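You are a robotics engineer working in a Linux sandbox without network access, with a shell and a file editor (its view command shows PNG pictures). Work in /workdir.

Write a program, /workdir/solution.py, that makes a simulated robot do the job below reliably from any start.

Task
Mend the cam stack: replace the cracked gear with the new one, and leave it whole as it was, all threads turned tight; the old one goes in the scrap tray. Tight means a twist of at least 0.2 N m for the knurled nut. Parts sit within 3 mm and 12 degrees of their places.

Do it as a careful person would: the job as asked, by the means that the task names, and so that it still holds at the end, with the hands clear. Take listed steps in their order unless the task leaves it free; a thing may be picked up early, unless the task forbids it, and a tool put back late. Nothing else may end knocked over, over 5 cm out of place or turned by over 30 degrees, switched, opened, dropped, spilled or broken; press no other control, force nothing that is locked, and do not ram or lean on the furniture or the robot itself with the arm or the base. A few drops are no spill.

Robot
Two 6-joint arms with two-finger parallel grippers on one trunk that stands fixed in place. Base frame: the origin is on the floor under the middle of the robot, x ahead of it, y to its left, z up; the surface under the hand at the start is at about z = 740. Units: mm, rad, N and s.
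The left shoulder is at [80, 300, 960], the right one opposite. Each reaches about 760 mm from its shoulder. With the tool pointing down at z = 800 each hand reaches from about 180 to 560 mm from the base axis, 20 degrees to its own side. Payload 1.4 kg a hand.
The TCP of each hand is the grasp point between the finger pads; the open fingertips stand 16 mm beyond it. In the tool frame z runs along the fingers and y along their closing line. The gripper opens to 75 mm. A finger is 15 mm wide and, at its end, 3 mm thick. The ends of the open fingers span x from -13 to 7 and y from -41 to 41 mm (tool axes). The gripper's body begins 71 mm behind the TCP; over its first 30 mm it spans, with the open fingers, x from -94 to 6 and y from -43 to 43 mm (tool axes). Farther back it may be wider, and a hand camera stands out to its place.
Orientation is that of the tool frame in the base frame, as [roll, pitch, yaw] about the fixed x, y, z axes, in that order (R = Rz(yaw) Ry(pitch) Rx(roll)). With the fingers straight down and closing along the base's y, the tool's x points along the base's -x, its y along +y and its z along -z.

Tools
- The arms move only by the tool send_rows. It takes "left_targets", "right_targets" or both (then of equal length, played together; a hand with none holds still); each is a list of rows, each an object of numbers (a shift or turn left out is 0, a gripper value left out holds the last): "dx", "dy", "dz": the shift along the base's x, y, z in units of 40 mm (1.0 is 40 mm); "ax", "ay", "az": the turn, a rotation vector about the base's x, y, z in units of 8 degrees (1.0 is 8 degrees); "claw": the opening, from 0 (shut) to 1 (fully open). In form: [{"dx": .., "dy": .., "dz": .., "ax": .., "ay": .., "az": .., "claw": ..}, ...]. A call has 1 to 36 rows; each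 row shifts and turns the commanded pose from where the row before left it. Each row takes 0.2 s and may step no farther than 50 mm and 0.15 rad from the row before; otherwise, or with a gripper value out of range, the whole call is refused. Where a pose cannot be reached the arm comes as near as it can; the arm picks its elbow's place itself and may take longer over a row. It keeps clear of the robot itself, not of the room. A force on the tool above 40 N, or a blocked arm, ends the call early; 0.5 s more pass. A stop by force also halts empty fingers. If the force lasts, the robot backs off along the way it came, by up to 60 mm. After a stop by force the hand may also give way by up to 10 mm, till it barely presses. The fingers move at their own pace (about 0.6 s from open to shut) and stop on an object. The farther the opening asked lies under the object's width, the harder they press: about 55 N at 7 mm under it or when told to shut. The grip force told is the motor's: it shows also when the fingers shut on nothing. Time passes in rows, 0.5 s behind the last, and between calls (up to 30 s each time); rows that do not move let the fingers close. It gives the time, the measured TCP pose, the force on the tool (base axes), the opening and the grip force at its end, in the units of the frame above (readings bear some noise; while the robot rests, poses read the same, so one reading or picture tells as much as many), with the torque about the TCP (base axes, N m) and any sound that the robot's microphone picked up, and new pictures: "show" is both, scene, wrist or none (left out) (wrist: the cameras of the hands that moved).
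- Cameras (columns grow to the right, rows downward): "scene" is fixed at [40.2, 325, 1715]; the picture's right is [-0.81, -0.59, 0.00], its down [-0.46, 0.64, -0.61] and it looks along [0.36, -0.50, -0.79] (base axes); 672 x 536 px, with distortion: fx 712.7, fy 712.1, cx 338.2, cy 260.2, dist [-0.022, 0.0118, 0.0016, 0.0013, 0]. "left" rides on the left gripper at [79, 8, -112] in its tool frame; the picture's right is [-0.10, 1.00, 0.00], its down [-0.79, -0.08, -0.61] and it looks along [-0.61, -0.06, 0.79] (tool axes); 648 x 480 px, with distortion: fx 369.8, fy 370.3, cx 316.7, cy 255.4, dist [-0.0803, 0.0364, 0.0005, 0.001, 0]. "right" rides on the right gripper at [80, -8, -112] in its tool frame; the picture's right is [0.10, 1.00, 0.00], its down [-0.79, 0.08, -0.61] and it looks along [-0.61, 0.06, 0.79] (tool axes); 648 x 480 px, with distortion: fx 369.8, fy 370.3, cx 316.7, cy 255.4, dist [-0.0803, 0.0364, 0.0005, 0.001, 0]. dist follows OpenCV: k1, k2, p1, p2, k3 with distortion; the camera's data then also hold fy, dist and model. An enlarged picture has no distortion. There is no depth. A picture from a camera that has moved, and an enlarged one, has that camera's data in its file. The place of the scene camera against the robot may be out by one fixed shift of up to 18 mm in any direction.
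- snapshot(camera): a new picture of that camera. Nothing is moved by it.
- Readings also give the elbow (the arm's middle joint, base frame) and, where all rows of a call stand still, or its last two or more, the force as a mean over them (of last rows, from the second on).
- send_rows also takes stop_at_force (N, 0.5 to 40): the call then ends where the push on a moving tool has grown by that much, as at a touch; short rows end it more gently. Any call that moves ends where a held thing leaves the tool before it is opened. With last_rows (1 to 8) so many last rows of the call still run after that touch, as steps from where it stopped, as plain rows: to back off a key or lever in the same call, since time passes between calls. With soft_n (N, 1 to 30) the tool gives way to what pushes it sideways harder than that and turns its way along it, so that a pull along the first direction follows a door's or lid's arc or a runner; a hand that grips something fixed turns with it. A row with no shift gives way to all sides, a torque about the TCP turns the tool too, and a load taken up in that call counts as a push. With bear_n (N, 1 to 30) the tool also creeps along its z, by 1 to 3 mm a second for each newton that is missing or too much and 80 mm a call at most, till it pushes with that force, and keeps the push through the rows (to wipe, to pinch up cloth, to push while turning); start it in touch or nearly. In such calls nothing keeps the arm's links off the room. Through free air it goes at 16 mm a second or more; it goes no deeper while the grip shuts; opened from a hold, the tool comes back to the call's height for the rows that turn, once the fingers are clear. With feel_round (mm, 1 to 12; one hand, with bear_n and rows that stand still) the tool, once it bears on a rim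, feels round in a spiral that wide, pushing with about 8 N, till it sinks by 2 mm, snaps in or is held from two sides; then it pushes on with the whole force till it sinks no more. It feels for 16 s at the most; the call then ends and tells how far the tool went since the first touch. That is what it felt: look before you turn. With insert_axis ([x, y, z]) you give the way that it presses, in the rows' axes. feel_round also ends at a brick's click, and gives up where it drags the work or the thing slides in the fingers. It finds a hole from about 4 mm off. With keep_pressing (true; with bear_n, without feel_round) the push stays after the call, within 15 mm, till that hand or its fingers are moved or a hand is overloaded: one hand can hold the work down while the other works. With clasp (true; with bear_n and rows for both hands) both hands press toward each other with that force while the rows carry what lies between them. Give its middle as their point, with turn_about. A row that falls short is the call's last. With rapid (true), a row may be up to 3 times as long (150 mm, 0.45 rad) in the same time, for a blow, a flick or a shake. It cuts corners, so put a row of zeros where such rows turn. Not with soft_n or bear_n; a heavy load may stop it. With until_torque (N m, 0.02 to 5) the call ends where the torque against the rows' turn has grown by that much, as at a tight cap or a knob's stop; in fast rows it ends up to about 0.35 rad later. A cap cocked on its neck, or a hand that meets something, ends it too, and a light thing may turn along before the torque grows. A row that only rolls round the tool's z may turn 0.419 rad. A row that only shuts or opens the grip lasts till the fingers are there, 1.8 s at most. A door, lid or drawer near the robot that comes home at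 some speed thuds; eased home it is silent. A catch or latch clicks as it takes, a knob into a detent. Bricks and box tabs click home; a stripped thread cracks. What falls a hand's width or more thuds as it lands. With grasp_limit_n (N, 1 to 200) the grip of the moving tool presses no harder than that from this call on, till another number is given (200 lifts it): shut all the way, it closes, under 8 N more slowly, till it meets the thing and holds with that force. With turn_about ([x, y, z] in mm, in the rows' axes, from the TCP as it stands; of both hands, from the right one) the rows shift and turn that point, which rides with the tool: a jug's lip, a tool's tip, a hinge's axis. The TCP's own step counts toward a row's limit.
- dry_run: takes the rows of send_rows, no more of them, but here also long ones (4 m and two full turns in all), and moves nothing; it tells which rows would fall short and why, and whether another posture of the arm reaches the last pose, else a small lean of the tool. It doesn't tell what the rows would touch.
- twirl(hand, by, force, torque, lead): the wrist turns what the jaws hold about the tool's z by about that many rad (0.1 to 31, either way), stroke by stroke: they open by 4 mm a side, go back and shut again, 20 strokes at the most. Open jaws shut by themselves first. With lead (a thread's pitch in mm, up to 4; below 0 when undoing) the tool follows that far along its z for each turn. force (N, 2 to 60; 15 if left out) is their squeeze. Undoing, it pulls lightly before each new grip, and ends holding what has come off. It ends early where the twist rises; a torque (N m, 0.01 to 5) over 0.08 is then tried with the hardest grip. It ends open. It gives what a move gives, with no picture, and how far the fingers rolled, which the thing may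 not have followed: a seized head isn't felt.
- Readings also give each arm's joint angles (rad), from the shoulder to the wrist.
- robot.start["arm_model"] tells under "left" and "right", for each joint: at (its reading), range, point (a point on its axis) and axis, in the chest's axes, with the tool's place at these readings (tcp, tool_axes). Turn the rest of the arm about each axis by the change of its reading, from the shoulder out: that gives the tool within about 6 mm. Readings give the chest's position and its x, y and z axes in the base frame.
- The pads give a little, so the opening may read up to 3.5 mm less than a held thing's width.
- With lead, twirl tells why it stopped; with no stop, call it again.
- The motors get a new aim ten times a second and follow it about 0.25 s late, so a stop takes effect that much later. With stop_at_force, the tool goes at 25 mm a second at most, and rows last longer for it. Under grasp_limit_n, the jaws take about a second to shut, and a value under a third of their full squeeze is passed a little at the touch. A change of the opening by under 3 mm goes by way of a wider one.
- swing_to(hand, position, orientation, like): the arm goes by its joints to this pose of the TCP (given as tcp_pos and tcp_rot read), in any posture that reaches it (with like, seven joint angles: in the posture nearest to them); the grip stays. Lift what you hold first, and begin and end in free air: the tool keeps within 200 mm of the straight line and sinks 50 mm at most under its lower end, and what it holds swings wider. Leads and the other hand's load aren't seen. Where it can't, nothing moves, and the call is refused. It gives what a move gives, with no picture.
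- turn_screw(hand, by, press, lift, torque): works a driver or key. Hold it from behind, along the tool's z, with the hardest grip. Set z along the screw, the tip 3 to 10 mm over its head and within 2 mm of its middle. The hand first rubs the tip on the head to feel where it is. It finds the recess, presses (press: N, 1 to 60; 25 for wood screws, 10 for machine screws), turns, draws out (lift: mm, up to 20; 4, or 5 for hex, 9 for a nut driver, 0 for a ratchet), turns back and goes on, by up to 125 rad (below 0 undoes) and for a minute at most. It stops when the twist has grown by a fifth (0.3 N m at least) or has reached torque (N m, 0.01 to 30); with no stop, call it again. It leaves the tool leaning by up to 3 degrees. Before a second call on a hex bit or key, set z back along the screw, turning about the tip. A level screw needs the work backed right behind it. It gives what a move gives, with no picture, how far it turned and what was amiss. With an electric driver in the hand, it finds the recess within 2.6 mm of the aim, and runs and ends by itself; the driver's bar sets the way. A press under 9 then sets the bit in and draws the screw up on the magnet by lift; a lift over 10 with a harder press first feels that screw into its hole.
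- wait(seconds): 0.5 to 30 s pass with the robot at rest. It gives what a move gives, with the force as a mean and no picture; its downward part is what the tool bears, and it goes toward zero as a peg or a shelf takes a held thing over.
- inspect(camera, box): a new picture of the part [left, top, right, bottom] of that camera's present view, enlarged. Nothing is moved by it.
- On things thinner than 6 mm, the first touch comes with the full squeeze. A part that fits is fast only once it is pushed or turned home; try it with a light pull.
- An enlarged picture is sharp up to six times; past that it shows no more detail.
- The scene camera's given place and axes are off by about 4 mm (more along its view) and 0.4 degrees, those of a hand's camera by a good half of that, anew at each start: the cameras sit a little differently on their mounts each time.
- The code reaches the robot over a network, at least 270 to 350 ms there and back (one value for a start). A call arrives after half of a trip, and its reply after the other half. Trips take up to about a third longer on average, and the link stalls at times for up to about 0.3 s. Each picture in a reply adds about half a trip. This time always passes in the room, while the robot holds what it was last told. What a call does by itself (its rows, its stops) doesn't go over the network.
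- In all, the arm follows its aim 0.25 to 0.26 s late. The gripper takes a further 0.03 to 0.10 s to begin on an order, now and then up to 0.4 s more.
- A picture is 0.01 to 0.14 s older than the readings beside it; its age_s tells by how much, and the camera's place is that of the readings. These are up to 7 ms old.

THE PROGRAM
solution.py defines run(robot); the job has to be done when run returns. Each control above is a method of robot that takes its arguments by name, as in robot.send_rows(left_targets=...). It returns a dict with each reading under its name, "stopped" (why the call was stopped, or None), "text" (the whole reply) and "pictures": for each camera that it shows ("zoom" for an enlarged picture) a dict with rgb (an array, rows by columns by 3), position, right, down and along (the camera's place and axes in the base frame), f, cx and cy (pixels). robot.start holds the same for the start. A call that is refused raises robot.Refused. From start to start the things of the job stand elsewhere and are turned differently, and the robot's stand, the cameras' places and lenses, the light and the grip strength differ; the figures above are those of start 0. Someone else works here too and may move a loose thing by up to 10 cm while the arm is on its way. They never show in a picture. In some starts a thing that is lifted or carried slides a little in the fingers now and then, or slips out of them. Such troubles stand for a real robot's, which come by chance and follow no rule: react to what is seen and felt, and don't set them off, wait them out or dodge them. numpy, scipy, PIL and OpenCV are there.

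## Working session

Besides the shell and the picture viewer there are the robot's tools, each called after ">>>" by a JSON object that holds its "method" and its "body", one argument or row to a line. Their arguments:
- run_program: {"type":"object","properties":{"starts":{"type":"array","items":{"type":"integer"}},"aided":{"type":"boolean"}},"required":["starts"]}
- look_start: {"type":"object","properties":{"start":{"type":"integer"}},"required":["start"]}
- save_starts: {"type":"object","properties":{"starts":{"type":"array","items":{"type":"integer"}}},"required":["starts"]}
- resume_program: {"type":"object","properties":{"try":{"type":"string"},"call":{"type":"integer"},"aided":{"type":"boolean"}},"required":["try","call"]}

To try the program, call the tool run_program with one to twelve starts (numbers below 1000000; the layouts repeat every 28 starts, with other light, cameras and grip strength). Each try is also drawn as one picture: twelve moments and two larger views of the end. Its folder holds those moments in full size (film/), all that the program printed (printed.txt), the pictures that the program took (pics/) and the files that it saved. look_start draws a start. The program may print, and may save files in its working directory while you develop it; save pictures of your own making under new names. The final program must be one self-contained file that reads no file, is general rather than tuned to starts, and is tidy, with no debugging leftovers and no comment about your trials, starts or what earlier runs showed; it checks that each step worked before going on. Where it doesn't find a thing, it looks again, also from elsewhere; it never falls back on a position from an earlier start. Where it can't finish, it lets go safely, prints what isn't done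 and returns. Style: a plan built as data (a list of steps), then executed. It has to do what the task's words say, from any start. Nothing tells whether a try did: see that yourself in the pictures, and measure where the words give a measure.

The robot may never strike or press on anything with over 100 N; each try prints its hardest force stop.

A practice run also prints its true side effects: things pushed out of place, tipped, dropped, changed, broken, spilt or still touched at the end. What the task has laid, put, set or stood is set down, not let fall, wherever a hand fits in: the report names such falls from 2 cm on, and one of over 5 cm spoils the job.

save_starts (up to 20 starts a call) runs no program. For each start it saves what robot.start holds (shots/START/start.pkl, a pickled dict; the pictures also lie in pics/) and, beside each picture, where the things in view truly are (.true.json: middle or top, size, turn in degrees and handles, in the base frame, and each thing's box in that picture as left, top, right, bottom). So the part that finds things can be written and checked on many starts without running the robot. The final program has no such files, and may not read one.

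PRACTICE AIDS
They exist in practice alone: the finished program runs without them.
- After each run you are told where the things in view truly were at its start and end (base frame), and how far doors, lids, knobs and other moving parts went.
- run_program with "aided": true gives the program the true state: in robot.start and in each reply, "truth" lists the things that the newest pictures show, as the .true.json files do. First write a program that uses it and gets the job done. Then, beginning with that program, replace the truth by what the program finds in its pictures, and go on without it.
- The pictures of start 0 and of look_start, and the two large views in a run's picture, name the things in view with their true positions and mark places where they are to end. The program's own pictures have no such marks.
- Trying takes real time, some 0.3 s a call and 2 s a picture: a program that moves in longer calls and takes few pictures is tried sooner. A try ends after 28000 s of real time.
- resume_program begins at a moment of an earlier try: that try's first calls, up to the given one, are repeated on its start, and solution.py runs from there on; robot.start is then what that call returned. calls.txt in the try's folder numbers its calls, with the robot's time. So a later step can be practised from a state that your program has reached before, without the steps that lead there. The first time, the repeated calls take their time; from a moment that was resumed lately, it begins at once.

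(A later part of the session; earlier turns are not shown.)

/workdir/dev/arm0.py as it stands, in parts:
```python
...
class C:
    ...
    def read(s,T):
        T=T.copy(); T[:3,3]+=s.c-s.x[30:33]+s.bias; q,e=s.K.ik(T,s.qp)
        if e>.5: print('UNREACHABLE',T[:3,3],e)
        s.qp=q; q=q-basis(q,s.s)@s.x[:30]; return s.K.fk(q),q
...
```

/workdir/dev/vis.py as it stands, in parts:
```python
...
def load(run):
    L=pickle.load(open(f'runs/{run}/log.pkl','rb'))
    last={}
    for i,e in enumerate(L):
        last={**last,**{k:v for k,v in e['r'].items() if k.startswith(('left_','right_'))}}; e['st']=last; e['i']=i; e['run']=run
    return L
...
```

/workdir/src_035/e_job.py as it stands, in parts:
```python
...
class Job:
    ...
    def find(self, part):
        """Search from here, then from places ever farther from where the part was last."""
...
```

```bash
cd /workdir; for r in 037_start224 037_start225 037_start209; do echo $r; sed -n '/=== 23/,$p' runs/$r/out.txt | grep -a -v "learn\|look" | tail -14 | cut -c1-170; done; grep -a -v "^  " runs/026_start[0-3]/out.txt | cut -c1-420; grep -a -v "^  " runs/030_start[0-3]/out.txt | cut -c1-200
```

```text
037_start224
  593 t986 send n2   -> tip [  1.5   1.6 863.5] h 22.5 lean 7.1 lead [0.4 1.7 1. ] gap 24.4 F [-2. -2.  0.] Mz 0.01 
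  594 t987 send n2   -> tip [  1.5   1.8 863.2] h 16.4 lean 7.0 lead [0.8 1.3 1.3] gap 24.4 F [-6. -4. -1.] Mz 0.09 
  595 t989 send n2   -> tip [  1.7   1.5 863.5] h 10.5 lean 7.0 lead [0.9 1.3 1. ] gap 24.4 F [-1. -2.  1.] Mz 0.07 
  596 t990 send n2   -> tip [  1.6   1.5 863.3] h 4.4 lean 7.0 lead [1.2 1.  1. ] gap 24.4 F [-2. -2.  0.] Mz 0.04 
  597 t991 send n2   -> tip [  1.8   1.2 863.3] h -1.4 lean 6.9 lead [1.3 1.  1. ] gap 24.4 F [ 1. -0.  0.] Mz 0.06 
  598 t992 send n2   -> tip [  1.7   0.9 863.3] h -7.5 lean 6.7 lead [1.5 1.  1.1] gap 24.4 F [-3. -1.  0.] Mz 0.07 
  599 t994 send n2   -> tip [  1.8  -0.3 863. ] h -12.1 lean 6.6 lead [1.6 1.9 1.3] gap 24.4 F [-1. -1.  0.] Mz 0.23 
  600 t995 send n2   -> tip [  2.   -0.5 863.3] h -12.5 lean 6.8 lead [1.3 2.  0.9] gap 24.4 F [3. 0. 0.] Mz 0.45 
  601 t996 send n1   -> tip [  2.   -0.5 863.3] h -12.7 lean 6.8 lead [1.5 1.6 0.9] gap 24.4 F [ 0. -1.  1.] Mz 0.43 
     E True -102 -80 -88 -90 -90 -90 -91 -90 -90 xyz 0,0,865 0,0,854 0,-1,845 0,-1,835
  602 t997 send n2 claw 41  -> tip [  5.1   0.6 864.1] h -15.5 lean 7.5 lead [-1.4  0.2 -0.1] gap 41.5 F [ 0. -0. -0.] Mz 0.01 
TIGHT -102 -80 -88 -90 -90 -90 -91 -90 -90 xyz 0,0,865 0,0,854 0,-1,845 0,-1,835
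=== 24 check the stack  call 602 t 997 wall 1412
END t 997 wall 1413
037_start225
  641 t1078 send n2   -> tip [  1.6   1.  864.5] h 15.6 lean 7.7 lead [ 0.4 -0.5  1.3] gap 24.3 F [ 2. -0.  2.] Mz 0.00 
  642 t1080 send n2   -> tip [  1.4   0.9 864.5] h 9.8 lean 7.7 lead [ 0.6 -0.6  1.3] gap 24.3 F [ 2. -1.  0.] Mz 0.06 
  643 t1081 send n2   -> tip [  1.5   0.7 864.3] h 3.9 lean 7.7 lead [ 0.5 -0.6  1.3] gap 24.3 F [-0. -0.  1.] Mz 0.02 
  644 t1082 send n2   -> tip [  1.8   0.2 864.3] h -2.1 lean 7.6 lead [ 0.3 -0.4  1.2] gap 24.3 F [1. 1. 2.] Mz 0.02 
  645 t1084 send n2   -> tip [  1.5   0.4 864. ] h -7.9 lean 7.5 lead [ 0.5 -0.8  1.4] gap 24.3 F [2. 1. 3.] Mz 0.03 
  646 t1085 send n2   -> tip [  1.7   0.1 864. ] h -14.0 lean 7.6 lead [ 0.2 -0.7  1.4] gap 24.3 F [ 0. -0.  1.] Mz 0.03 
  647 t1086 send n2   -> tip [  1.4   0.2 864.2] h -18.3 lean 7.7 lead [ 0.5 -0.9  1.2] gap 24.3 F [ 2. -0.  1.] Mz 0.37 
  648 t1087 send n2   -> tip [  1.6  -0.4 864.2] h -19.5 lean 7.9 lead [ 0.3 -0.4  1.2] gap 24.3 F [2. 0. 1.] Mz 0.50 
  649 t1088 send n1   -> tip [  1.6  -0.4 864.3] h -19.6 lean 7.8 lead [ 0.3 -0.4  1.2] gap 24.3 F [ 2. -1.  2.] Mz 0.45 
     E True -103 -82 -89 -90 -90 -90 -90 -90 -91 xyz 0,0,865 0,0,854 0,-1,845 0,0,835
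  650 t1090 send n2 claw 41  -> tip [  1.2  -0.1 863.5] h -22.2 lean 7.8 lead [ 0.8 -1.1  2. ] gap 41.4 F [-0. -0. -1.] Mz 0.02 
TIGHT -103 -82 -89 -90 -90 -90 -90 -90 -91 xyz 0,0,865 0,0,854 0,-1,845 0,0,835
=== 24 check the stack  call 650 t 1090 wall 1582
END t 1090 wall 1582
037_start209
  641 t1072 send n2   -> tip [  0.9   2.3 864.3] h 68.9 lean 8.1 lead [-0.2  0.5 -0.1] gap 24.4 F [-1. -1.  0.] Mz 0.05 
  642 t1073 send n2   -> tip [  1.2   2.2 864.3] h 63.0 lean 8.2 lead [-0.1  0.4 -0.1] gap 24.4 F [ 2.  1. -0.] Mz 0.03 
  643 t1074 send n2   -> tip [  1.9   1.7 864.6] h 56.9 lean 8.1 lead [-0.5  0.8 -0.4] gap 24.4 F [4. 2. 0.] Mz -0.04 
  644 t1076 send n2   -> tip [  1.6   2.1 864.1] h 50.8 lean 8.0 lead [-0.   0.2  0. ] gap 24.4 F [-5. -3. -1.] Mz 0.07 
  645 t1077 send n2   -> tip [  1.5   2.2 864.3] h 45.0 lean 8.1 lead [ 0.3  0.1 -0.1] gap 24.4 F [2. 0. 1.] Mz 0.03 
  646 t1078 send n2   -> tip [  2.    2.1 863.9] h 38.7 lean 8.1 lead [ 0.  -0.1  0.2] gap 24.4 F [2. 2. 1.] Mz 0.04 
  647 t1080 send n2   -> tip [  2.3   1.6 863.6] h 33.0 lean 8.2 lead [-0.   0.2  0.6] gap 24.4 F [-1. -1.  0.] Mz 0.06 
  648 t1081 send n2   -> tip [  2.1   2.2 863.6] h 30.2 lean 8.1 lead [ 0.2 -0.6  0.6] gap 24.4 F [-1. -2.  1.] Mz 0.55 
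  649 t1082 send n1   -> tip [  2.7   1.1 864. ] h 29.7 lean 8.1 lead [-0.4  0.5  0.2] gap 24.4 F [ 3. -1.  2.] Mz 0.42 
     E True -64 -80 -90 -90 -89 -90 -90 -90 -90 xyz 0,0,865 0,0,854 0,0,845 0,0,835
  650 t1084 send n2 claw 41  -> tip [  1.8   2.8 863.3] h 27.2 lean 8.2 lead [ 0.7 -1.3  0.9] gap 41.6 F [ 2.  1. -0.] Mz 0.03 
TIGHT -64 -80 -90 -90 -89 -90 -90 -90 -90 xyz 0,0,865 0,0,854 0,0,845 0,0,835
=== 24 check the stack  call 650 t 1084 wall 1532
END t 1084 wall 1532
runs/026_start0/out.txt:START -90 -90 -90 -90
runs/026_start0/out.txt:RAMP 1 0.9 -0.08/0 -0.08/0 -0.12/1 -0.12/2 -0.10/3 -0.11/4 -0.15/5 -0.09/6 | -84 -90 -90 -90 h 35.9
runs/026_start0/out.txt:VARIANT 1
runs/026_start0/out.txt:STOP stopped in row 9 (right hand): the torque grew by the amount asked; the commanded pose is now the measured one -0.11 -52 -100 -99 -100
runs/026_start0/out.txt:RAMP -1 0.35 -0.03/0 0.03/0 0.09/-1 0.13/-1 0.15/-2 0.11/-3 0.12/-4 0.09/-5 0.11/-6 0.11/-7 0.14/-8 0.12/-9 0.09/-10 0.16/-11 0.14/-12 0.11/-13 0.13/-14 0.16/-15 0.14/-16 0.14/-17 0.13/-18 0.16/-19 0.14/-20 | -72 -107 -102 -102 h 39.2
runs/026_start0/out.txt:RAMP 1 0.9 -0.05/0 -0.09/1 -0.17/2 -0.11/3 -0.11/4 | -68 -106 -101 -101 h 33.6
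runs/026_start0/out.txt:RAMP -1 0.25 0.04/-1 0.12/-1 0.11/-2 0.14/-3 0.16/-4 0.13/-4 0.16/-5 0.15/-7 0.11/-8 0.11/-9 0.11/-10 0.17/-11 0.13/-12 0.16/-13 0.14/-13 0.15/-15 0.15/-15 0.15/-17 0.15/-17 0.15/-18 0.11/-19 0.15/-20 0.15/-21 0.14/-22 0.18/-23 0.14/-24 0.18/-25 0.16/-26 0.18/-27 0.18/-28 0.15/-29 0.09/-30 | -98 -116 -104 -104 h 1.6
runs/026_start0/out.txt:RAMP 1 0.9 -0.05/0 -0.08/1 -0.09/2 -0.14/3 -0.14/4 | -94 -114 -103 -103 h 34.1
runs/026_start0/out.txt:RAMP -1 0.45 0.01/0 0.11/-1 0.12/-1 0.15/-2 0.15/-3 0.13/-4 0.18/-5 0.13/-6 0.12/-7 0.13/-8 0.14/-9 0.20/-10 0.17/-11 0.11/-12 0.14/-13 0.14/-14 0.16/-15 0.15/-16 0.15/-17 0.17/-18 0.13/-19 0.18/-20 0.19/-21 0.16/-22 0.14/-23 0.15/-24 0.15/-25 0.14/-26 0.20/-27 0.14/-28 0.18/-29 0.15/-30 | -124 -124 -104 -104 h 0.2
runs/026_start0/out.txt:RAMP 1 0.9 -0.02/1 -0.10/1 -0.10/2 -0.10/3 -0.14/4 | -120 -122 -103 -103 h 34.0
runs/026_start0/out.txt:RAMP -1 0.6 0.05/0 0.08/-1 0.14/-1 0.13/-2 0.12/-3 0.14/-4 0.12/-5 0.15/-6 0.11/-7 0.12/-8 0.16/-9 0.17/-10 0.11/-11 0.20/-12 0.16/-13 0.17/-14 0.19/-15 0.17/-16 0.14/-17 0.19/-18 0.17/-19 0.18/-20 0.14/-21 0.13/-22 0.16/-23 0.14/-24 0.19/-25 0.16/-26 0.16/-27 0.14/-28 0.16/-29 0.15/-30 | -150 -132 -104 -104 h 0.3
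runs/026_start0/out.txt:RAMP 1 0.9 -0.05/0 -0.10/1 -0.10/2 -0.10/2 -0.10/3 -0.11/4 | -145 -130 -103 -103 h 35.0
runs/026_start0/out.txt:RAMP -1 1.2 0.09/0 0.11/0 0.13/-1 0.13/-2 0.21/-3 0.14/-4 0.16/-5 0.13/-6 0.16/-7 0.15/-8 0.17/-9 0.13/-10 0.16/-11 0.18/-12 0.18/-13 0.16/-14 0.12/-14 0.17/-15 0.17/-16 0.16/-17 0.20/-19 0.12/-19 0.19/-20 0.12/-22 0.17/-22 0.16/-23 0.17/-24 0.15/-25 0.13/-27 0.15/-28 0.19/-28 0.15/-29 0.19/-30 | -175 -142 -104 -104 h -0.5
runs/026_start0/out.txt:RAMP 1 0.9 -0.06/0 -0.10/1 -0.05/1 -0.11/2 -0.11/3 -0.11/4 | -170 -140 -103 -103 h 35.5
runs/026_start0/out.txt:END t 354 wall 926
runs/026_start1/out.txt:START -90 -90 -90 -90
runs/026_start1/out.txt:RAMP 1 0.9 -0.11/0 -0.10/1 -0.13/1 -0.12/2 -0.12/3 -0.12/4 -0.15/5 -0.14/6 | -84 -90 -90 -90 h 36.0
runs/026_start1/out.txt:VARIANT 1
runs/026_start1/out.txt:STOP stopped in row 10 (right hand): the torque grew by the amount asked; the commanded pose is now the measured one -0.07 -63 -98 -99 -99
runs/026_start1/out.txt:RAMP -1 0.35 0.01/0 0.09/0 0.08/-1 0.13/-1 0.12/-2 0.10/-3 0.09/-4 0.10/-5 0.14/-6 0.08/-7 0.18/-8 0.14/-9 0.14/-10 0.09/-11 0.15/-12 0.16/-13 0.14/-14 0.15/-15 0.12/-16 0.10/-17 0.12/-18 0.17/-19 0.11/-20 | -83 -105 -102 -101 h 28.3
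runs/026_start1/out.txt:RAMP 1 0.9 -0.10/0 -0.09/1 -0.14/2 -0.13/2 -0.12/3 -0.14/4 | -79 -103 -100 -100 h 34.9
runs/026_start1/out.txt:RAMP -1 0.25 0.05/0 0.09/-1 0.11/-1 0.13/-2 0.13/-3 0.14/-4 0.15/-5 0.15/-6 0.17/-7 0.16/-8 0.15/-9 0.12/-10 0.14/-11 0.14/-12 0.13/-13 0.14/-14 0.13/-15 0.12/-16 0.16/-17 0.13/-18 0.15/-19 0.12/-19 0.15/-21 0.11/-21 0.11/-22 0.12/-23 0.14/-24 0.10/-25 0.14/-26 0.17/-27 0.14/-28 0.18/-29 0.17/-30 | -108 -114 -104 -104 h -0.6
runs/026_start1/out.txt:RAMP 1 0.9 -0.06/0 -0.08/1 -0.13/2 -0.11/3 -0.15/3 -0.11/5 | -103 -112 -102 -103 h 35.4
runs/026_start1/out.txt:RAMP -1 0.45 0.01/0 0.08/-1 0.06/-2 0.17/-3 0.11/-3 0.19/-4 0.13/-5 0.15/-6 0.17/-7 0.17/-8 0.14/-10 0.08/-11 0.11/-11 0.17/-12 0.16/-13 0.15/-14 0.13/-15 0.12/-16 0.15/-17 0.21/-18 0.09/-19 0.16/-20 0.18/-21 0.17/-22 0.14/-23 0.16/-24 0.16/-25 0.15/-26 0.18/-27 0.18/-28 0.19/-29 0.20/-29 0.19/-31 | -134 -122 -105 -104 h -0.6
runs/026_start1/out.txt:RAMP 1 0.9 -0.07/1 -0.08/1 -0.10/2 -0.13/3 -0.17/4 | -130 -120 -103 -103 h 34.3
runs/026_start1/out.txt:RAMP -1 0.6 0.08/0 0.12/0 0.10/-1 0.19/-2 0.14/-3 0.13/-4 0.15/-5 0.13/-6 0.09/-7 0.15/-8 0.16/-9 0.14/-10 0.15/-11 0.16/-12 0.13/-13 0.19/-14 0.15/-15 0.17/-16 0.15/-17 0.18/-18 0.15/-19 0.14/-20 0.18/-21 0.16/-22 0.13/-23 0.18/-24 0.12/-25 0.14/-25 0.17/-27 0.18/-28 0.17/-29 0.12/-30 | -160 -132 -104 -104 h 0.7
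runs/026_start1/out.txt:RAMP 1 0.9 -0.06/1 -0.09/1 -0.12/2 -0.15/3 -0.13/4 | -156 -129 -103 -103 h 33.8
runs/026_start1/out.txt:RAMP -1 1.2 0.05/0 0.06/0 0.11/-1 0.11/-2 0.13/-3 0.13/-4 0.17/-5 0.14/-6 0.12/-7 0.15/-8 0.16/-9 0.17/-10 0.19/-11 0.13/-12 0.14/-13 0.15/-14 0.14/-15 0.18/-16 0.17/-17 0.14/-18 0.17/-19 0.15/-20 0.14/-21 0.12/-22 0.13/-23 0.19/-24 0.20/-25 0.16/-26 0.15/-27 0.17/-28 0.14/-29 0.10/-30 | 174 -141 -104 -104 h 0.5
runs/026_start1/out.txt:RAMP 1 0.9 0.00/0 -0.16/1 -0.10/2 -0.09/3 -0.08/4 | 178 -139 -103 -103 h 34.4
runs/026_start1/out.txt:END t 371 wall 936
runs/026_start2/out.txt:START -90 -90 -90 -90
runs/026_start2/out.txt:RAMP 1 0.9 -0.06/0 -0.11/1 -0.10/1 -0.10/2 -0.12/3 -0.08/4 -0.12/6 | -84 -90 -90 -90 h 35.2
runs/026_start2/out.txt:VARIANT 0
runs/026_start2/out.txt:RAMP -1 0.25 0.09/0 0.11/-1 0.14/-2 0.15/-3 0.12/-4 0.18/-5 0.18/-6 0.14/-7 0.17/-8 0.13/-9 0.18/-10 0.12/-11 0.18/-12 0.13/-13 0.21/-14 0.16/-15 0.23/-15 0.16/-16 0.12/-17 0.16/-18 0.14/-20 0.16/-21 0.15/-22 0.12/-22 0.17/-23 0.18/-24 0.16/-25 0.16/-27 0.12/-28 0.12/-28 0.15/-29 0.20/-30 | -114 -91 -91 -91 h -0.5
runs/026_start2/out.txt:RAMP 1 0.9 -0.05/0 -0.09/0 -0.11/1 -0.16/2 -0.14/3 -0.15/4 | -110 -90 -90 -90 h 34.7
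runs/026_start2/out.txt:RAMP -1 0.45 0.05/0 0.11/0 0.14/-1 0.16/-2 0.19/-3 0.17/-4 0.20/-5 0.20/-5 0.19/-6 0.18/-8 0.14/-9 0.16/-10 0.15/-10 0.16/-11 0.14/-12 0.14/-13 0.22/-14 0.19/-15 0.14/-16 0.18/-17 0.18/-18 0.20/-19 0.21/-20 0.18/-21 0.21/-22 0.18/-23 0.13/-24 0.20/-25 0.16/-26 0.15/-27 0.16/-28 0.17/-29 0.19/-30 | -140 -92 -91 -91 h -1.0
runs/026_start2/out.txt:RAMP 1 0.9 -0.10/0 -0.07/0 -0.09/1 -0.09/2 -0.12/3 -0.07/4 | -136 -91 -90 -90 h 34.6
runs/026_start2/out.txt:RAMP -1 0.6 0.08/0 0.13/-1 0.08/-1 0.16/-2 0.13/-3 0.20/-4 0.15/-5 0.13/-6 0.16/-7 0.18/-8 0.19/-9 0.20/-10 0.18/-11 0.16/-12 0.19/-13 0.16/-14 0.11/-15 0.11/-16 0.18/-17 0.17/-18 0.17/-18 0.17/-19 0.18/-20 0.16/-21 0.22/-22 0.13/-23 0.22/-24 0.18/-25 0.19/-26 0.31/-27 0.20/-28 0.27/-29 0.37/-29 0.46/-29 0.53/-29 0.56/-29 0.58/-29 0.48/-29 0.45/-29 0.52/-29 0.47/-29 0.51/-29 0.56/-29 0.58/-29 
runs/026_start2/out.txt:RAMP 1 0.9 -0.06/0 -0.09/1 -0.10/2 -0.11/2 -0.13/3 -0.18/4 | -161 -92 -90 -90 h 34.5
runs/026_start2/out.txt:RAMP -1 1.2 0.06/0 0.13/0 0.19/-1 0.17/-2 0.12/-3 0.14/-4 0.30/-4 0.46/-4 0.53/-4 0.57/-4 0.63/-4 0.61/-4 0.64/-4 0.67/-4 0.71/-4 0.73/-4 0.73/-4 0.77/-4 0.78/-4 0.79/-4 0.73/-4 0.70/-4 0.69/-4 0.57/-4 0.63/-4 0.52/-4 0.55/-4 0.55/-4 0.57/-4 0.61/-4 0.62/-4 0.67/-4 0.66/-4 0.66/-4 0.70/-4 0.69/-4 0.66/-4 0.65/-4 0.64/-4 0.60/-4 0.68/-4 0.68/-4 0.65/-4 0.71/-4 0.71/-4 | -165 -92 -90 -90 h -9.7
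runs/026_start2/out.txt:RAMP 1 0.9 -0.07/0 -0.12/1 -0.10/2 -0.17/3 -0.25/3 -0.17/5 | -160 -91 -90 -90 h 34.6
runs/026_start2/out.txt:END t 328 wall 964
runs/026_start3/out.txt:START -90 -90 -90 -90
runs/026_start3/out.txt:RAMP 1 0.9 -0.05/0 -0.07/1 -0.15/2 -0.12/2 -0.09/3 -0.10/4 -0.11/5 -0.12/6 | -84 -90 -90 -90 h 36.1
runs/026_start3/out.txt:VARIANT 1
runs/026_start3/out.txt:STOP stopped in row 9 (right hand): the torque grew by the amount asked; the commanded pose is now the measured one -0.13 -50 -97 -98 -98
runs/026_start3/out.txt:RAMP -1 0.35 0.05/0 0.07/-1 0.09/-2 0.13/-2 0.13/-3 0.16/-4 0.11/-5 0.12/-6 0.15/-7 0.13/-8 0.13/-9 0.13/-10 0.17/-11 0.11/-12 0.10/-13 0.11/-14 0.14/-15 0.17/-15 0.12/-16 0.16/-18 0.10/-18 0.14/-20 | -70 -104 -101 -101 h 40.8
runs/026_start3/out.txt:RAMP 1 0.9 -0.08/0 -0.06/1 -0.14/2 -0.11/3 -0.11/4 | -66 -102 -100 -100 h 33.8
runs/026_start3/out.txt:RAMP -1 0.25 0.08/0 0.12/-1 0.12/-1 0.13/-2 0.16/-3 0.11/-4 0.12/-6 0.12/-6 0.12/-7 0.11/-8 0.13/-9 0.11/-10 0.12/-11 0.10/-12 0.15/-13 0.14/-14 0.11/-15 0.17/-17 0.10/-17 0.12/-18 0.13/-19 0.15/-20 0.14/-21 0.15/-22 0.20/-23 0.14/-24 0.12/-25 0.12/-26 0.14/-27 0.16/-28 0.13/-29 0.12/-31 | -97 -114 -104 -104 h -0.5
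runs/026_start3/out.txt:RAMP 1 0.9 -0.05/1 -0.10/1 -0.10/2 -0.11/3 -0.11/4 | -93 -112 -103 -103 h 33.8
runs/026_start3/out.txt:RAMP -1 0.45 0.07/0 0.11/-1 0.12/-2 0.17/-3 0.10/-3 0.16/-4 0.15/-5 0.15/-7 0.15/-7 0.11/-8 0.14/-9 0.11/-10 0.14/-11 0.15/-12 0.09/-13 0.13/-14 0.13/-15 0.15/-16 0.16/-17 0.16/-18 0.17/-19 0.21/-20 0.16/-21 0.16/-22 0.18/-23 0.16/-24 0.16/-25 0.13/-26 0.15/-27 0.14/-28 0.15/-29 0.17/-30 | -123 -121 -104 -104 h 0.0
runs/026_start3/out.txt:RAMP 1 0.9 -0.10/0 -0.11/1 -0.09/2 -0.09/3 -0.11/4 | -119 -119 -103 -103 h 34.3
runs/026_start3/out.txt:RAMP -1 0.6 0.11/0 0.09/-1 0.09/-2 0.15/-3 0.11/-3 0.12/-4 0.13/-5 0.17/-6 0.17/-7 0.17/-8 0.14/-9 0.15/-10 0.17/-11 0.13/-12 0.12/-13 0.15/-14 0.15/-14 0.18/-15 0.14/-16 0.14/-17 0.16/-18 0.16/-20 0.15/-21 0.14/-22 0.14/-22 0.11/-23 0.17/-24 0.18/-25 0.14/-26 0.14/-27 0.16/-28 0.15/-29 0.16/-30 | -149 -130 -104 -104 h -1.0
runs/026_start3/out.txt:RAMP 1 0.9 -0.01/0 -0.08/1 -0.11/2 -0.10/2 -0.13/4 | -145 -128 -103 -103 h 34.2
runs/026_start3/out.txt:RAMP -1 1.2 0.01/0 0.10/-1 0.07/-2 0.10/-2 0.15/-3 0.15/-4 0.17/-5 0.13/-6 0.12/-7 0.16/-8 0.15/-9 0.12/-10 0.15/-11 0.15/-12 0.17/-13 0.20/-14 0.18/-15 0.16/-15 0.17/-17 0.15/-17 0.17/-18 0.14/-19 0.12/-20 0.15/-22 0.13/-23 0.17/-24 0.12/-24 0.17/-25 0.14/-26 0.15/-27 0.13/-28 0.18/-29 0.15/-30 | -175 -140 -104 -104 h -0.8
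runs/026_start3/out.txt:RAMP 1 0.9 -0.07/0 -0.08/1 -0.11/2 -0.11/2 -0.11/3 -0.14/4 | -171 -137 -103 -103 h 35.2
runs/026_start3/out.txt:END t 360 wall 963
runs/030_start0/out.txt:VARIANT 1 cams 1
runs/030_start0/out.txt:BEFORE -177 -78 -90 -82 -82 -89 -89 -89 -89 xyz 0,0,872 -1,0,854 0,-1,845 0,0,835
runs/030_start0/out.txt:TIGHT -95 -79 -90 -82 -82 -89 -89 -89 -89 xyz 0,0,865 0,0,854 0,-1,845 0,0,835
runs/030_start0/out.txt:RAMP 1 0.3 -0.15/0 -0.33/1 | -94 -78 -90 -82 -82 -89 -89
runs/030_start0/out.txt:END t 545 wall 801
runs/030_start1/out.txt:VARIANT 1 cams 1
runs/030_start1/out.txt:BEFORE 179 -83 -90 -83 -83 -89 -89 -89 -89 xyz 0,0,872 0,0,854 0,-1,845 0,0,835
runs/030_start1/out.txt:TIGHT -100 -83 -90 -83 -83 -89 -89 -89 -89 xyz 0,0,865 0,0,854 0,-1,845 0,0,835
runs/030_start1/out.txt:RAMP 1 0.3 -0.11/1 -0.35/1 | -99 -83 -90 -83 -83 -89 -89
runs/030_start1/out.txt:END t 672 wall 954
runs/030_start2/out.txt:VARIANT 2 cams 0
runs/030_start2/out.txt:BEFORE 176 -82 -82 -82 -82 -89 -89 -89 -89 xyz 0,0,872 0,0,854 0,-1,845 0,0,835
runs/030_start2/out.txt:TIGHT -99 -82 -82 -82 -82 -89 -89 -89 -89 xyz 0,0,865 0,0,854 0,-1,845 0,0,835
runs/030_start2/out.txt:RAMP 1 0.3 -0.15/0 -0.27/0 -0.46/0 | -99 -82 -81 -81 -82 -89 -89
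runs/030_start2/out.txt:END t 499 wall 753
runs/030_start3/out.txt:VARIANT 1 cams 1
runs/030_start3/out.txt:BEFORE 173 -72 -90 -82 -82 -89 -89 -89 -89 xyz 0,0,872 0,0,854 0,-1,845 0,0,835
runs/030_start3/out.txt:TIGHT -107 -72 -90 -82 -82 -89 -89 -89 -89 xyz 0,0,865 0,0,854 1,-1,845 0,0,835
runs/030_start3/out.txt:RAMP 1 0.3 -0.11/0 -0.22/1 -0.34/2 | -105 -72 -90 -82 -82 -89 -89
runs/030_start3/out.txt:END t 597 wall 823
```

```bash
cd /workdir; cat > tmp/tr.py <<'EOF'
import pickle,sys
L=pickle.load(open('runs/%s/log.pkl'%sys.argv[1],'rb'))
for i in range(int(sys.argv[2]),min(len(L),int(sys.argv[3]))):
    r=L[i]['r']; t=r.get('truth') or []
    g=lambda n:[(x['yaw'],x['centre'][2],x['tilt']) for x in t if x['name']==n]
    print(i,L[i]['name'],g('knurled nut'),g('pressure plate'),sorted(g('pattern cam'),key=lambda a:-a[1])[:2],r.get('right_torque'),r.get('right_finger_gap'),r.get('right_grip_force'),r.get('heard',''),r.get('sound',''))
EOF
python3 tmp/tr.py 037_start212 494 507; python3 tmp/tr.py 037_start212 606 626; python3 - <<'EOF'
import pickle
L=pickle.load(open('/workdir/runs/037_start212/log.pkl','rb'))
print(L[614]['r']['text']); print([t for t in L[614]['r']['truth'] if t['name'] in('knurled nut','pressure plate')])
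import re,collections
print(collections.Counter(k for l in L for k in l['r']))
EOF
```

```text
494 send_rows [(172.0, 874.0, 1)] [(-80.0, 854.0, 0)] [(-90.0, 845.0, 0), (-90.0, 835.0, 0)] [-0.03, 0.05, -0.01] 24.6 31.9  
495 send_rows [(172.0, 872.0, 0)] [(-80.0, 854.0, 0)] [(-90.0, 845.0, 0), (-90.0, 835.0, 0)] [0.15, -0.08, -0.01] 24.6 32.1  
496 send_rows [(172.0, 872.0, 0)] [(-80.0, 854.0, 0)] [(-90.0, 845.0, 0), (-90.0, 835.0, 0)] [-0.02, 0.07, -0.06] 40.3 0.0  
497 send_rows [(172.0, 872.0, 0)] [(-80.0, 854.0, 0)] [(-90.0, 845.0, 0), (-90.0, 835.0, 0)] [0.01, 0.01, 0.01] 40.3 0.1  
498 snapshot [(172.0, 872.0, 0)] [(-80.0, 854.0, 0)] [(-90.0, 845.0, 0), (-90.0, 835.0, 0)] None None None  
499 send_rows [(172.0, 872.0, 0)] [(-80.0, 854.0, 0)] [(-90.0, 845.0, 0), (-90.0, 835.0, 0)] [0.03, -0.02, 0.01] 40.3 0.1  
500 snapshot [(172.0, 872.0, 0)] [(-80.0, 854.0, 0)] [(-90.0, 845.0, 0), (-90.0, 835.0, 0)] None None None  
501 send_rows [(172.0, 872.0, 0)] [(-80.0, 854.0, 0)] [(-90.0, 845.0, 0), (-90.0, 835.0, 0)] [0.0, -0.01, 0.05] 40.3 0.0  
502 send_rows [(172.0, 872.0, 0)] [(-80.0, 854.0, 0)] [(-90.0, 845.0, 0), (-90.0, 835.0, 0)] [0.0, -0.03, -0.05] 40.3 0.0  
503 send_rows [(172.0, 872.0, 0)] [(-80.0, 854.0, 0)] [(-90.0, 845.0, 0), (-90.0, 835.0, 0)] [-0.01, 0.01, 0.04] 40.3 0.0  
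504 send_rows [(172.0, 872.0, 0)] [(-80.0, 854.0, 0)] [(-90.0, 845.0, 0), (-90.0, 835.0, 0)] [0.01, 0.02, 0.0] 24.9 12.7  
505 send_rows [(-42.0, 871.0, 0)] [(-80.0, 854.0, 0)] [(-90.0, 845.0, 0), (-90.0, 835.0, 0)] [-0.03, -0.09, 0.04] 24.9 12.2  
506 send_rows [(-42.0, 871.0, 0)] [(-80.0, 854.0, 0)] [(-90.0, 845.0, 0), (-90.0, 835.0, 0)] [-0.01, 0.02, 0.01] 41.2 0.0  
606 send_rows [(-78.0, 865.0, 0)] [(-80.0, 854.0, 0)] [(-90.0, 845.0, 0), (-90.0, 835.0, 0)] [0.21, 0.04, 0.04] 24.1 54.2  
607 send_rows [(-84.0, 865.0, 0)] [(-80.0, 854.0, 0)] [(-90.0, 845.0, 0), (-90.0, 835.0, 0)] [0.14, -0.11, 0.01] 24.1 54.1  
608 send_rows [(-90.0, 865.0, 0)] [(-80.0, 854.0, 0)] [(-90.0, 845.0, 0), (-90.0, 835.0, 0)] [0.2, -0.1, 0.05] 24.1 54.0  
609 send_rows [(-96.0, 865.0, 0)] [(-80.0, 854.0, 0)] [(-90.0, 845.0, 0), (-90.0, 835.0, 0)] [0.24, -0.12, 0.08] 24.1 53.8  
610 send_rows [(-102.0, 865.0, 0)] [(-80.0, 854.0, 0)] [(-90.0, 845.0, 0), (-90.0, 835.0, 0)] [0.3, -0.15, 0.03] 24.1 53.9  
611 send_rows [(-108.0, 865.0, 0)] [(-80.0, 854.0, 0)] [(-90.0, 845.0, 0), (-90.0, 835.0, 0)] [0.34, -0.13, 0.05] 24.1 54.0  
612 send_rows [(-114.0, 865.0, 0)] [(-80.0, 854.0, 0)] [(-90.0, 845.0, 0), (-90.0, 835.0, 0)] [0.38, -0.17, 0.04] 24.1 53.7  
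613 send_rows [(-120.0, 865.0, 0)] [(-80.0, 854.0, 0)] [(-90.0, 845.0, 0), (-90.0, 835.0, 0)] [0.34, -0.23, 0.03] 24.1 53.9  
614 send_rows [(-125.0, 865.0, 0)] [(-81.0, 854.0, 0)] [(-90.0, 845.0, 0), (-91.0, 835.0, 0)] [0.38, -0.25, 0.11] 24.3 53.6  
615 send_rows [(-131.0, 865.0, 0)] [(-82.0, 854.0, 0)] [(-91.0, 845.0, 0), (-91.0, 835.0, 0)] [0.25, 0.12, 0.09] 24.3 53.8  
616 send_rows [(-137.0, 865.0, 0)] [(-84.0, 854.0, 0)] [(-93.0, 845.0, 0), (-92.0, 835.0, 0)] [0.1, 0.12, 0.1] 24.3 53.9  
617 send_rows [(-143.0, 865.0, 0)] [(-89.0, 854.0, 0)] [(-98.0, 845.0, 0), (-95.0, 835.0, 0)] [0.2, 0.0, 0.11] 24.3 54.4  
618 send_rows [(-149.0, 865.0, 0)] [(-93.0, 854.0, 0)] [(-101.0, 845.0, 0), (-98.0, 835.0, 0)] [0.26, -0.19, 0.1] 24.3 54.6  
619 send_rows [(-155.0, 865.0, 0)] [(-94.0, 854.0, 0)] [(-102.0, 845.0, 0), (-98.0, 835.0, 0)] [0.37, -0.36, 0.18] 24.3 53.4  
620 send_rows [(-161.0, 865.0, 0)] [(-96.0, 854.0, 0)] [(-103.0, 845.0, 0), (-99.0, 835.0, 0)] [0.31, -0.47, 0.13] 24.3 53.5  
621 send_rows [(-167.0, 865.0, 0)] [(-97.0, 854.0, 0)] [(-104.0, 845.0, 0), (-100.0, 835.0, 0)] [-0.03, 0.12, 0.16] 24.3 53.4  
622 send_rows [(-172.0, 865.0, 0)] [(-101.0, 854.0, 0)] [(-105.0, 845.0, 0), (-100.0, 835.0, 0)] [0.29, -0.55, 0.18] 24.3 54.0  
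623 send_rows [(-178.0, 865.0, 0)] [(-103.0, 854.0, 0)] [(-106.0, 845.0, 0), (-101.0, 835.0, 0)] [0.18, -0.1, 0.17] 24.3 53.7  
624 send_rows [(-179.0, 865.0, 0)] [(-103.0, 854.0, 0)] [(-106.0, 845.0, 0), (-101.0, 835.0, 0)] [0.0, 0.0, -0.06] 41.1 0.1  
625 snapshot [(-179.0, 865.0, 0)] [(-103.0, 854.0, 0)] [(-106.0, 845.0, 0), (-101.0, 835.0, 0)] None None None  
time: 1023.8
left_tcp_pos: [300.0, 340.4, 1030.2]
left_tcp_rot: [3.135, 0.002, 3.135]
left_ft_force: [-0.2, -0.2, 0.1]
left_torque: [0.0, 0.01, 0.02]
left_finger_gap: 74.8
left_grip_force: 0.0
left_joint angles: [-0.138, 0.07, 0.0, 1.553, 1.517, 1.578, -0.145]
left_elbow: [97.4, 306.8, 1222.5]
right_tcp_pos: [464.4, -84.3, 878.1]
right_tcp_rot: [-3.094, 0.084, 2.705]
right_ft_force: [-0.7, -0.7, 0.9]
right_torque: [0.38, -0.25, 0.11]
right_finger_gap: 24.3
right_grip_force: 53.6
right_joint angles: [0.45, 0.918, 0.0, 0.89, 1.318, 1.665, 0.887]
right_elbow: [265.0, -199.6, 1121.4]
right joints allow a turn about the tool's z of: [1.047, -2.967]
chest position: [-0.3, 0.1, 960.0]
chest axes: [[1.0, 0.0, 0.0001], [0.0, 1.0, 0.0001], [-0.0001, -0.0001, 1.0]]
[{'name': 'pressure plate', 'centre': [464.0, -80.0, 854.0], 'size': [34.0, 34.0, 8.0], 'yaw': -81.0, 'tilt': 0, 'foot_top_z': [850.0, 858.0]}, {'name': 'knurled nut', 'centre': [464.0, -80.0, 865.0], 'size': [26.0, 26.0, 15.0], 'yaw': -125.0, 'tilt': 0, 'foot_top_z': [857.0, 872.0]}]
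Counter({'stopped': 669, 'text': 669, 'truth': 669, 'pictures': 669, 'time': 545, 'right_tcp_pos': 545, 'right_tcp_rot': 545, 'right_ft_force': 545, 'right_torque': 545, 'right_finger_gap': 545, 'right_grip_force': 545, 'right_joint angles': 545, 'right_elbow': 545, 'chest position': 545, 'chest axes': 545, "right joints allow a turn about the tool's z of": 543, 'taken': 124, 'right_mean force': 76, 'arm_model': 1, "left joints allow a turn about the tool's z of": 1, 'stopped in row 9 (right hand)': 1})
```

```bash
cd /workdir; cat > tmp/pull.py <<'EOF'
import glob,re,sys,numpy as np
for f in sorted(glob.glob('runs/%s_start*/out.txt'%sys.argv[1])):
    T=open(f,errors='ignore').read()
    m=re.search(r'=== \S+ unscrew',T)
    if not m: continue
    rest=T[m.end():]; e=rest.find('\n===')
    L=[l for l in rest[:e].split('\n') if ' send ' in l or l.startswith('     S ')]
    out=[]
    z=lambda l:float(re.search(r'tip \[(.*?)\]',l).group(1).split()[2]); ld=lambda l:float(re.search(r'lead \[(.*?)\]',l).group(1).split()[2])
    n=0
    for i,l in enumerate(L[:-1]):
        if l.startswith('     S '):
            n+=1
            if 'claw' not in L[i+1] and ' send ' in L[i+1]: out.append('%d:%.1f/%.1f'%(n,z(L[i+1])-z(L[i-1]),ld(L[i+1])-ld(L[i-1])))
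    print(f[5:17],' '.join(out[:14]))
EOF
python3 tmp/pull.py '03[17]'; python3 tmp/pull.py 025
```

```text
031_start112 9:0.6/9.1 10:4.5/5.1
031_start113 8:0.9/8.8 9:0.9/8.8 10:6.7/2.8
031_start115 9:0.4/9.0 10:7.8/1.7
031_start117 9:-0.5/8.2 10:0.1/5.0 11:6.0/0.4
031_start119 9:0.1/9.6 10:7.4/2.1
031_start121 9:0.5/9.2 10:7.6/2.1
031_start124 9:0.2/9.2 10:5.7/3.7
031_start126 8:0.2/9.1 9:-0.5/9.8 10:6.0/3.4
031_start129 9:0.9/9.0 10:5.3/4.5
031_start133 9:0.0/9.7 10:9.4/0.0
031_start136 9:0.2/9.4 10:8.1/1.4
031_start138 8:0.1/9.1 9:0.3/9.1 10:5.2/4.2
037_start209 8:-0.1/8.9 9:-0.6/8.9 10:9.5/-0.7
037_start212 9:0.5/9.1 10:8.0/1.6
037_start215 10:0.0/4.2 11:1.9/2.1 12:1.1/2.8 13:1.9/2.1 14:0.4/4.5 15:3.3/0.6 16:0.3/3.7 17:0.3/3.6 18:0.7/3.2 19:0.3/3.6 20:-0.2/4.0 21:0.6/3.4 22:0.5/3.4 23:2.0/3.9
037_start222 8:0.2/9.2 9:0.7/8.8 10:10.3/-1.0
037_start224 8:0.5/9.1 9:0.4/9.3 10:3.5/6.0
037_start225 9:0.6/9.3 10:5.7/4.1
037_start226 9:0.5/9.0 10:7.3/2.2
037_start227 9:0.9/8.7 10:3.6/5.7
025_start100 9:0.7/9.0 10:4.9/3.5
025_start102 8:0.7/8.8 9:1.0/8.6 10:5.8/3.8
025_start103 10:0.2/4.6 11:3.4/1.5 12:3.1/1.0 13:1.2/5.5 14:2.1/2.6 15:4.6/0.4
025_start107 9:0.4/9.1 10:7.6/1.7
025_start84/ 9:0.3/9.4 10:9.0/0.6
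025_start87/ 9:0.3/9.0 10:8.0/1.3
025_start89/ 10:0.7/5.7 11:8.7/-0.8
025_start90/ 82:7.4/3.5
025_start94/ 9:0.3/9.2 10:4.8/4.5
025_start95/ 9:0.9/8.5 10:6.1/3.5
025_start98/ 10:5.7/3.8
025_start99/ 9:0.6/4.1 10:2.8/1.2 11:4.9/-0.3
```

```bash
cd /workdir; sed -n 1,124p src/a_geo.py | sed -n '60,124p'; python3 - <<'EOF'
import pickle,numpy as np
np.set_printoptions(precision=3,suppress=True,linewidth=200)
L=pickle.load(open('/workdir/runs/037_start215/log.pkl','rb'))
m=L[0]['r']['arm_model']['right']; print(m)
for i in (86,87,88,94,95,96,102,103,104):
    r=L[i]['r']; print(i,L[i]['kw'].get('right_targets',[''])[0],r.get('right_tcp_pos'),r.get('right_joint angles'))
EOF
```

```text
def hand_axes(heading, lean):
    """Fingers down, the camera looking along heading, the fingertips leaning that way by lean."""
    return euler((0, -lean, heading)) @ np.diag([-1.0, 1, -1])


def between(A, B, share):
    return pose(A[:3, 3] + share * (B[:3, 3] - A[:3, 3]),
                turn(share * turn_of(B[:3, :3] @ A[:3, :3].T)) @ A[:3, :3])


def jacobian(f, x, steps):
    y = f(x)
    return np.array([(f(x + d) - y) / s for d, s in zip(np.diag(steps), steps)]).T


class Links:
    """Kinematics of one arm: a swivel, three parallel joints, a side joint and a roll."""
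    JOINTS = [0, 1, 3, 4, 5, 6]

    def __init__(self, start, hand):
        model = start["arm_model"][hand]
        q, self.range, point = (np.array(model[k])[self.JOINTS] for k in ("at", "range", "point"))
        self.base = np.round(start["chest position"]) + [*point[0, :2], point[1, 2]]
        plane = (point - [*point[0, :2], point[1, 2]]) @ turn((0, 0, q[0]))
        upper, fore = np.diff(plane[1:4, ::2], axis=0)
        self.shoulder, self.upper, self.fore = plane[1, 0], norm(upper), norm(fore)
        self.bend = np.arctan2(*fore) - q[1] - q[2]
        self.wrist = (plane[4, ::2] - plane[3, ::2]) @ [np.sin(q[1:4].sum()), np.cos(q[1:4].sum())]
        self.tool = np.zeros(3)
        T = self.forward(q)
        self.tool = (np.round(start["chest position"]) + model["tcp"] - T[:3, 3]) @ T[:3, :3]

    def forward(self, q):
        a = np.array([q[1], q[1] + q[2] + self.bend, q[1] + q[2] + q[3]])
        lengths = np.array([self.upper, self.fore, self.wrist])
        swivel = turn((0, 0, q[0]))
        R = swivel @ turn((0, a[2], 0)) @ turn((q[4] - np.pi / 2, 0, 0)) @ turn((0, 0, q[5]))
        wrist = swivel @ [self.shoulder + lengths @ np.sin(a), 0, lengths @ np.cos(a)]
        return pose(self.base + wrist + R @ self.tool, R)

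    def inverse(self, T):
        """The joint angles with the elbow up; a pose too far off gives a straight arm."""
        w = T[:3, 3] - T[:3, :3] @ self.tool - self.base
        swivel = np.arctan2(w[1], w[0])
        R = turn((0, 0, -swivel)) @ T[:3, :3]
        pitch = np.arctan2(R[0, 2], R[2, 2]) % (2 * np.pi)
        u = np.hypot(w[0], w[1]) - self.shoulder - self.wrist * np.sin(pitch)
        v = w[2] - self.wrist * np.cos(pitch)
        elbow = np.arccos(np.clip((u * u + v * v - self.upper ** 2 - self.fore ** 2)
                                  / (2 * self.upper * self.fore), -1, 1))
        lift = np.arctan2(u, v) - np.arctan2(self.fore * np.sin(elbow),
                                             self.upper + self.fore * np.cos(elbow))
        return np.array([swivel, lift, elbow - self.bend, pitch - lift - elbow + self.bend,
                         np.pi / 2 - np.arcsin(R[1, 2]), np.arctan2(R[1, 0], R[1, 1])])

    def margin(self, q):
        """Degrees left before a joint's end or a straight elbow."""
        return np.degrees(min(*(q - self.range[:, 0]), *(self.range[:, 1] - q), q[2] + self.bend - 0.35))

    def within(self, q):
        low, high = self.range[:, 0] + rad(2.5), self.range[:, 1] - rad(2.5)
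        low[2] = 0.39 - self.bend
        return np.clip(q, low, high)
{'at': [0.19792, 0.13317, 0.0, 1.47829, 1.52804, 1.56678, 0.19844], 'range': [[-2.58309, 3.01942], [-1.53589, 2.05949], [0.0, 0.0], [0.03491, 3.05433], [-1.53589, 1.53589], [0.03491, 3.10669], [-2.05949, 2.05949]], 'point': [[60.0, -300.0, -40.9], [79.6, -296.0, 0.0], [79.6, -296.0, 0.0], [114.0, -289.1, 261.7], [356.4, -240.5, 311.7], [395.3, -232.7, 237.7], [356.6, -240.4, 202.4]], 'axis': [[0.0, 0.0, 1.0], [-0.1967, 0.9805, 0.0], [0.0, 0.0, 0.0], [-0.1967, 0.9805, 0.0], [-0.1967, 0.9805, 0.0], [-0.9805, -0.1967, -0.0021], [0.0013, 0.0044, -1.0]], 'slides': [False, False, False, False, False, False, False], 'tcp': [312.8, -239.8, 71.3], 'tool_axes': [[-1.0, 0.0005, -0.0013], [0.0005, 1.0, 0.0044], [0.0013, 0.0044, -1.0]]}
86 {'dx': -0.03776436610776272, 'dy': 0.058282435101066454, 'dz': -0.043159280385771125, 'ax': 0.12259159505982685, 'ay': 0.0056930619099639125, 'az': 2.3961374768197548} [515.7, -181.2, 881.5] [0.288, 0.899, 0.0, 0.902, 1.417, 1.41, -1.819]
87 {'dx': 0.014355912876604293, 'dy': 0.004127034222636894, 'dz': 0.10856801425787524, 'ax': -0.011296908898642148, 'ay': 0.038646336090577126, 'az': 4.75093072771459e-06} [515.3, -181.4, 881.7] [0.288, 0.901, 0.0, 0.899, 1.422, 1.41, -1.82]
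88 {'dx': 0.019522933991720493, 'dy': 0.011592618574050561, 'dz': 0.09405808244086415, 'ax': 0.05353194947255739, 'ay': -0.08511477152023957, 'az': -0.009323268529454207} [515.6, -182.9, 881.7] [0.284, 0.906, 0.0, 0.888, 1.431, 1.41, -1.824]
94 {'dx': -0.009231686123976601, 'dy': 0.04560589398492141, 'dz': -0.028120366309426003, 'ax': 0.1387520384440461, 'ay': -0.030976708479729664, 'az': 2.419957477113415} [516.0, -181.5, 882.5] [0.286, 0.902, 0.0, 0.892, 1.428, 1.41, -1.827]
95 {'dx': 0.01403532523601143, 'dy': 0.003996776496044419, 'dz': 0.10329081792136208, 'ax': -0.01212128055186739, 'ay': 0.04183018746598621, 'az': 4.884165430413686e-06} [515.7, -182.5, 884.6] [0.284, 0.909, 0.0, 0.873, 1.447, 1.408, -1.829]
96 {'dx': 0.02354228427155647, 'dy': -0.006556333029949712, 'dz': 0.04830207057758855, 'ax': 0.0037105812309003406, 'ay': -0.11012434589987655, 'az': -0.04875329375178454} [516.4, -182.6, 884.5] [0.284, 0.908, 0.0, 0.878, 1.44, 1.41, -1.826]
102 {'dx': -0.015178999363570256, 'dy': 0.09635241094436679, 'dz': -0.018737674202589004, 'ax': 0.14060170493402172, 'ay': -0.03534849604976922, 'az': 2.4423686960115063} [515.9, -181.2, 883.9] [0.288, 0.904, 0.0, 0.887, 1.433, 1.41, -1.826]
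103 {'dx': 0.014155519994989162, 'dy': 0.0040733904515228405, 'dz': 0.10328238823445304, 'ax': -0.012309312220825418, 'ay': 0.0420125536363046, 'az': 5.320315685714787e-06} [515.8, -181.0, 885.2] [0.288, 0.918, 0.0, 0.852, 1.461, 1.412, -1.824]
104 {'dx': 0.01526677956542528, 'dy': -0.00490730359863889, 'dz': 0.06731269180526737, 'ax': 0.05694864160586558, 'ay': -0.1314085368382145, 'az': 0.008664373695481826} [515.7, -181.2, 884.3] [0.288, 0.901, 0.0, 0.89, 1.431, 1.41, -1.827]
```

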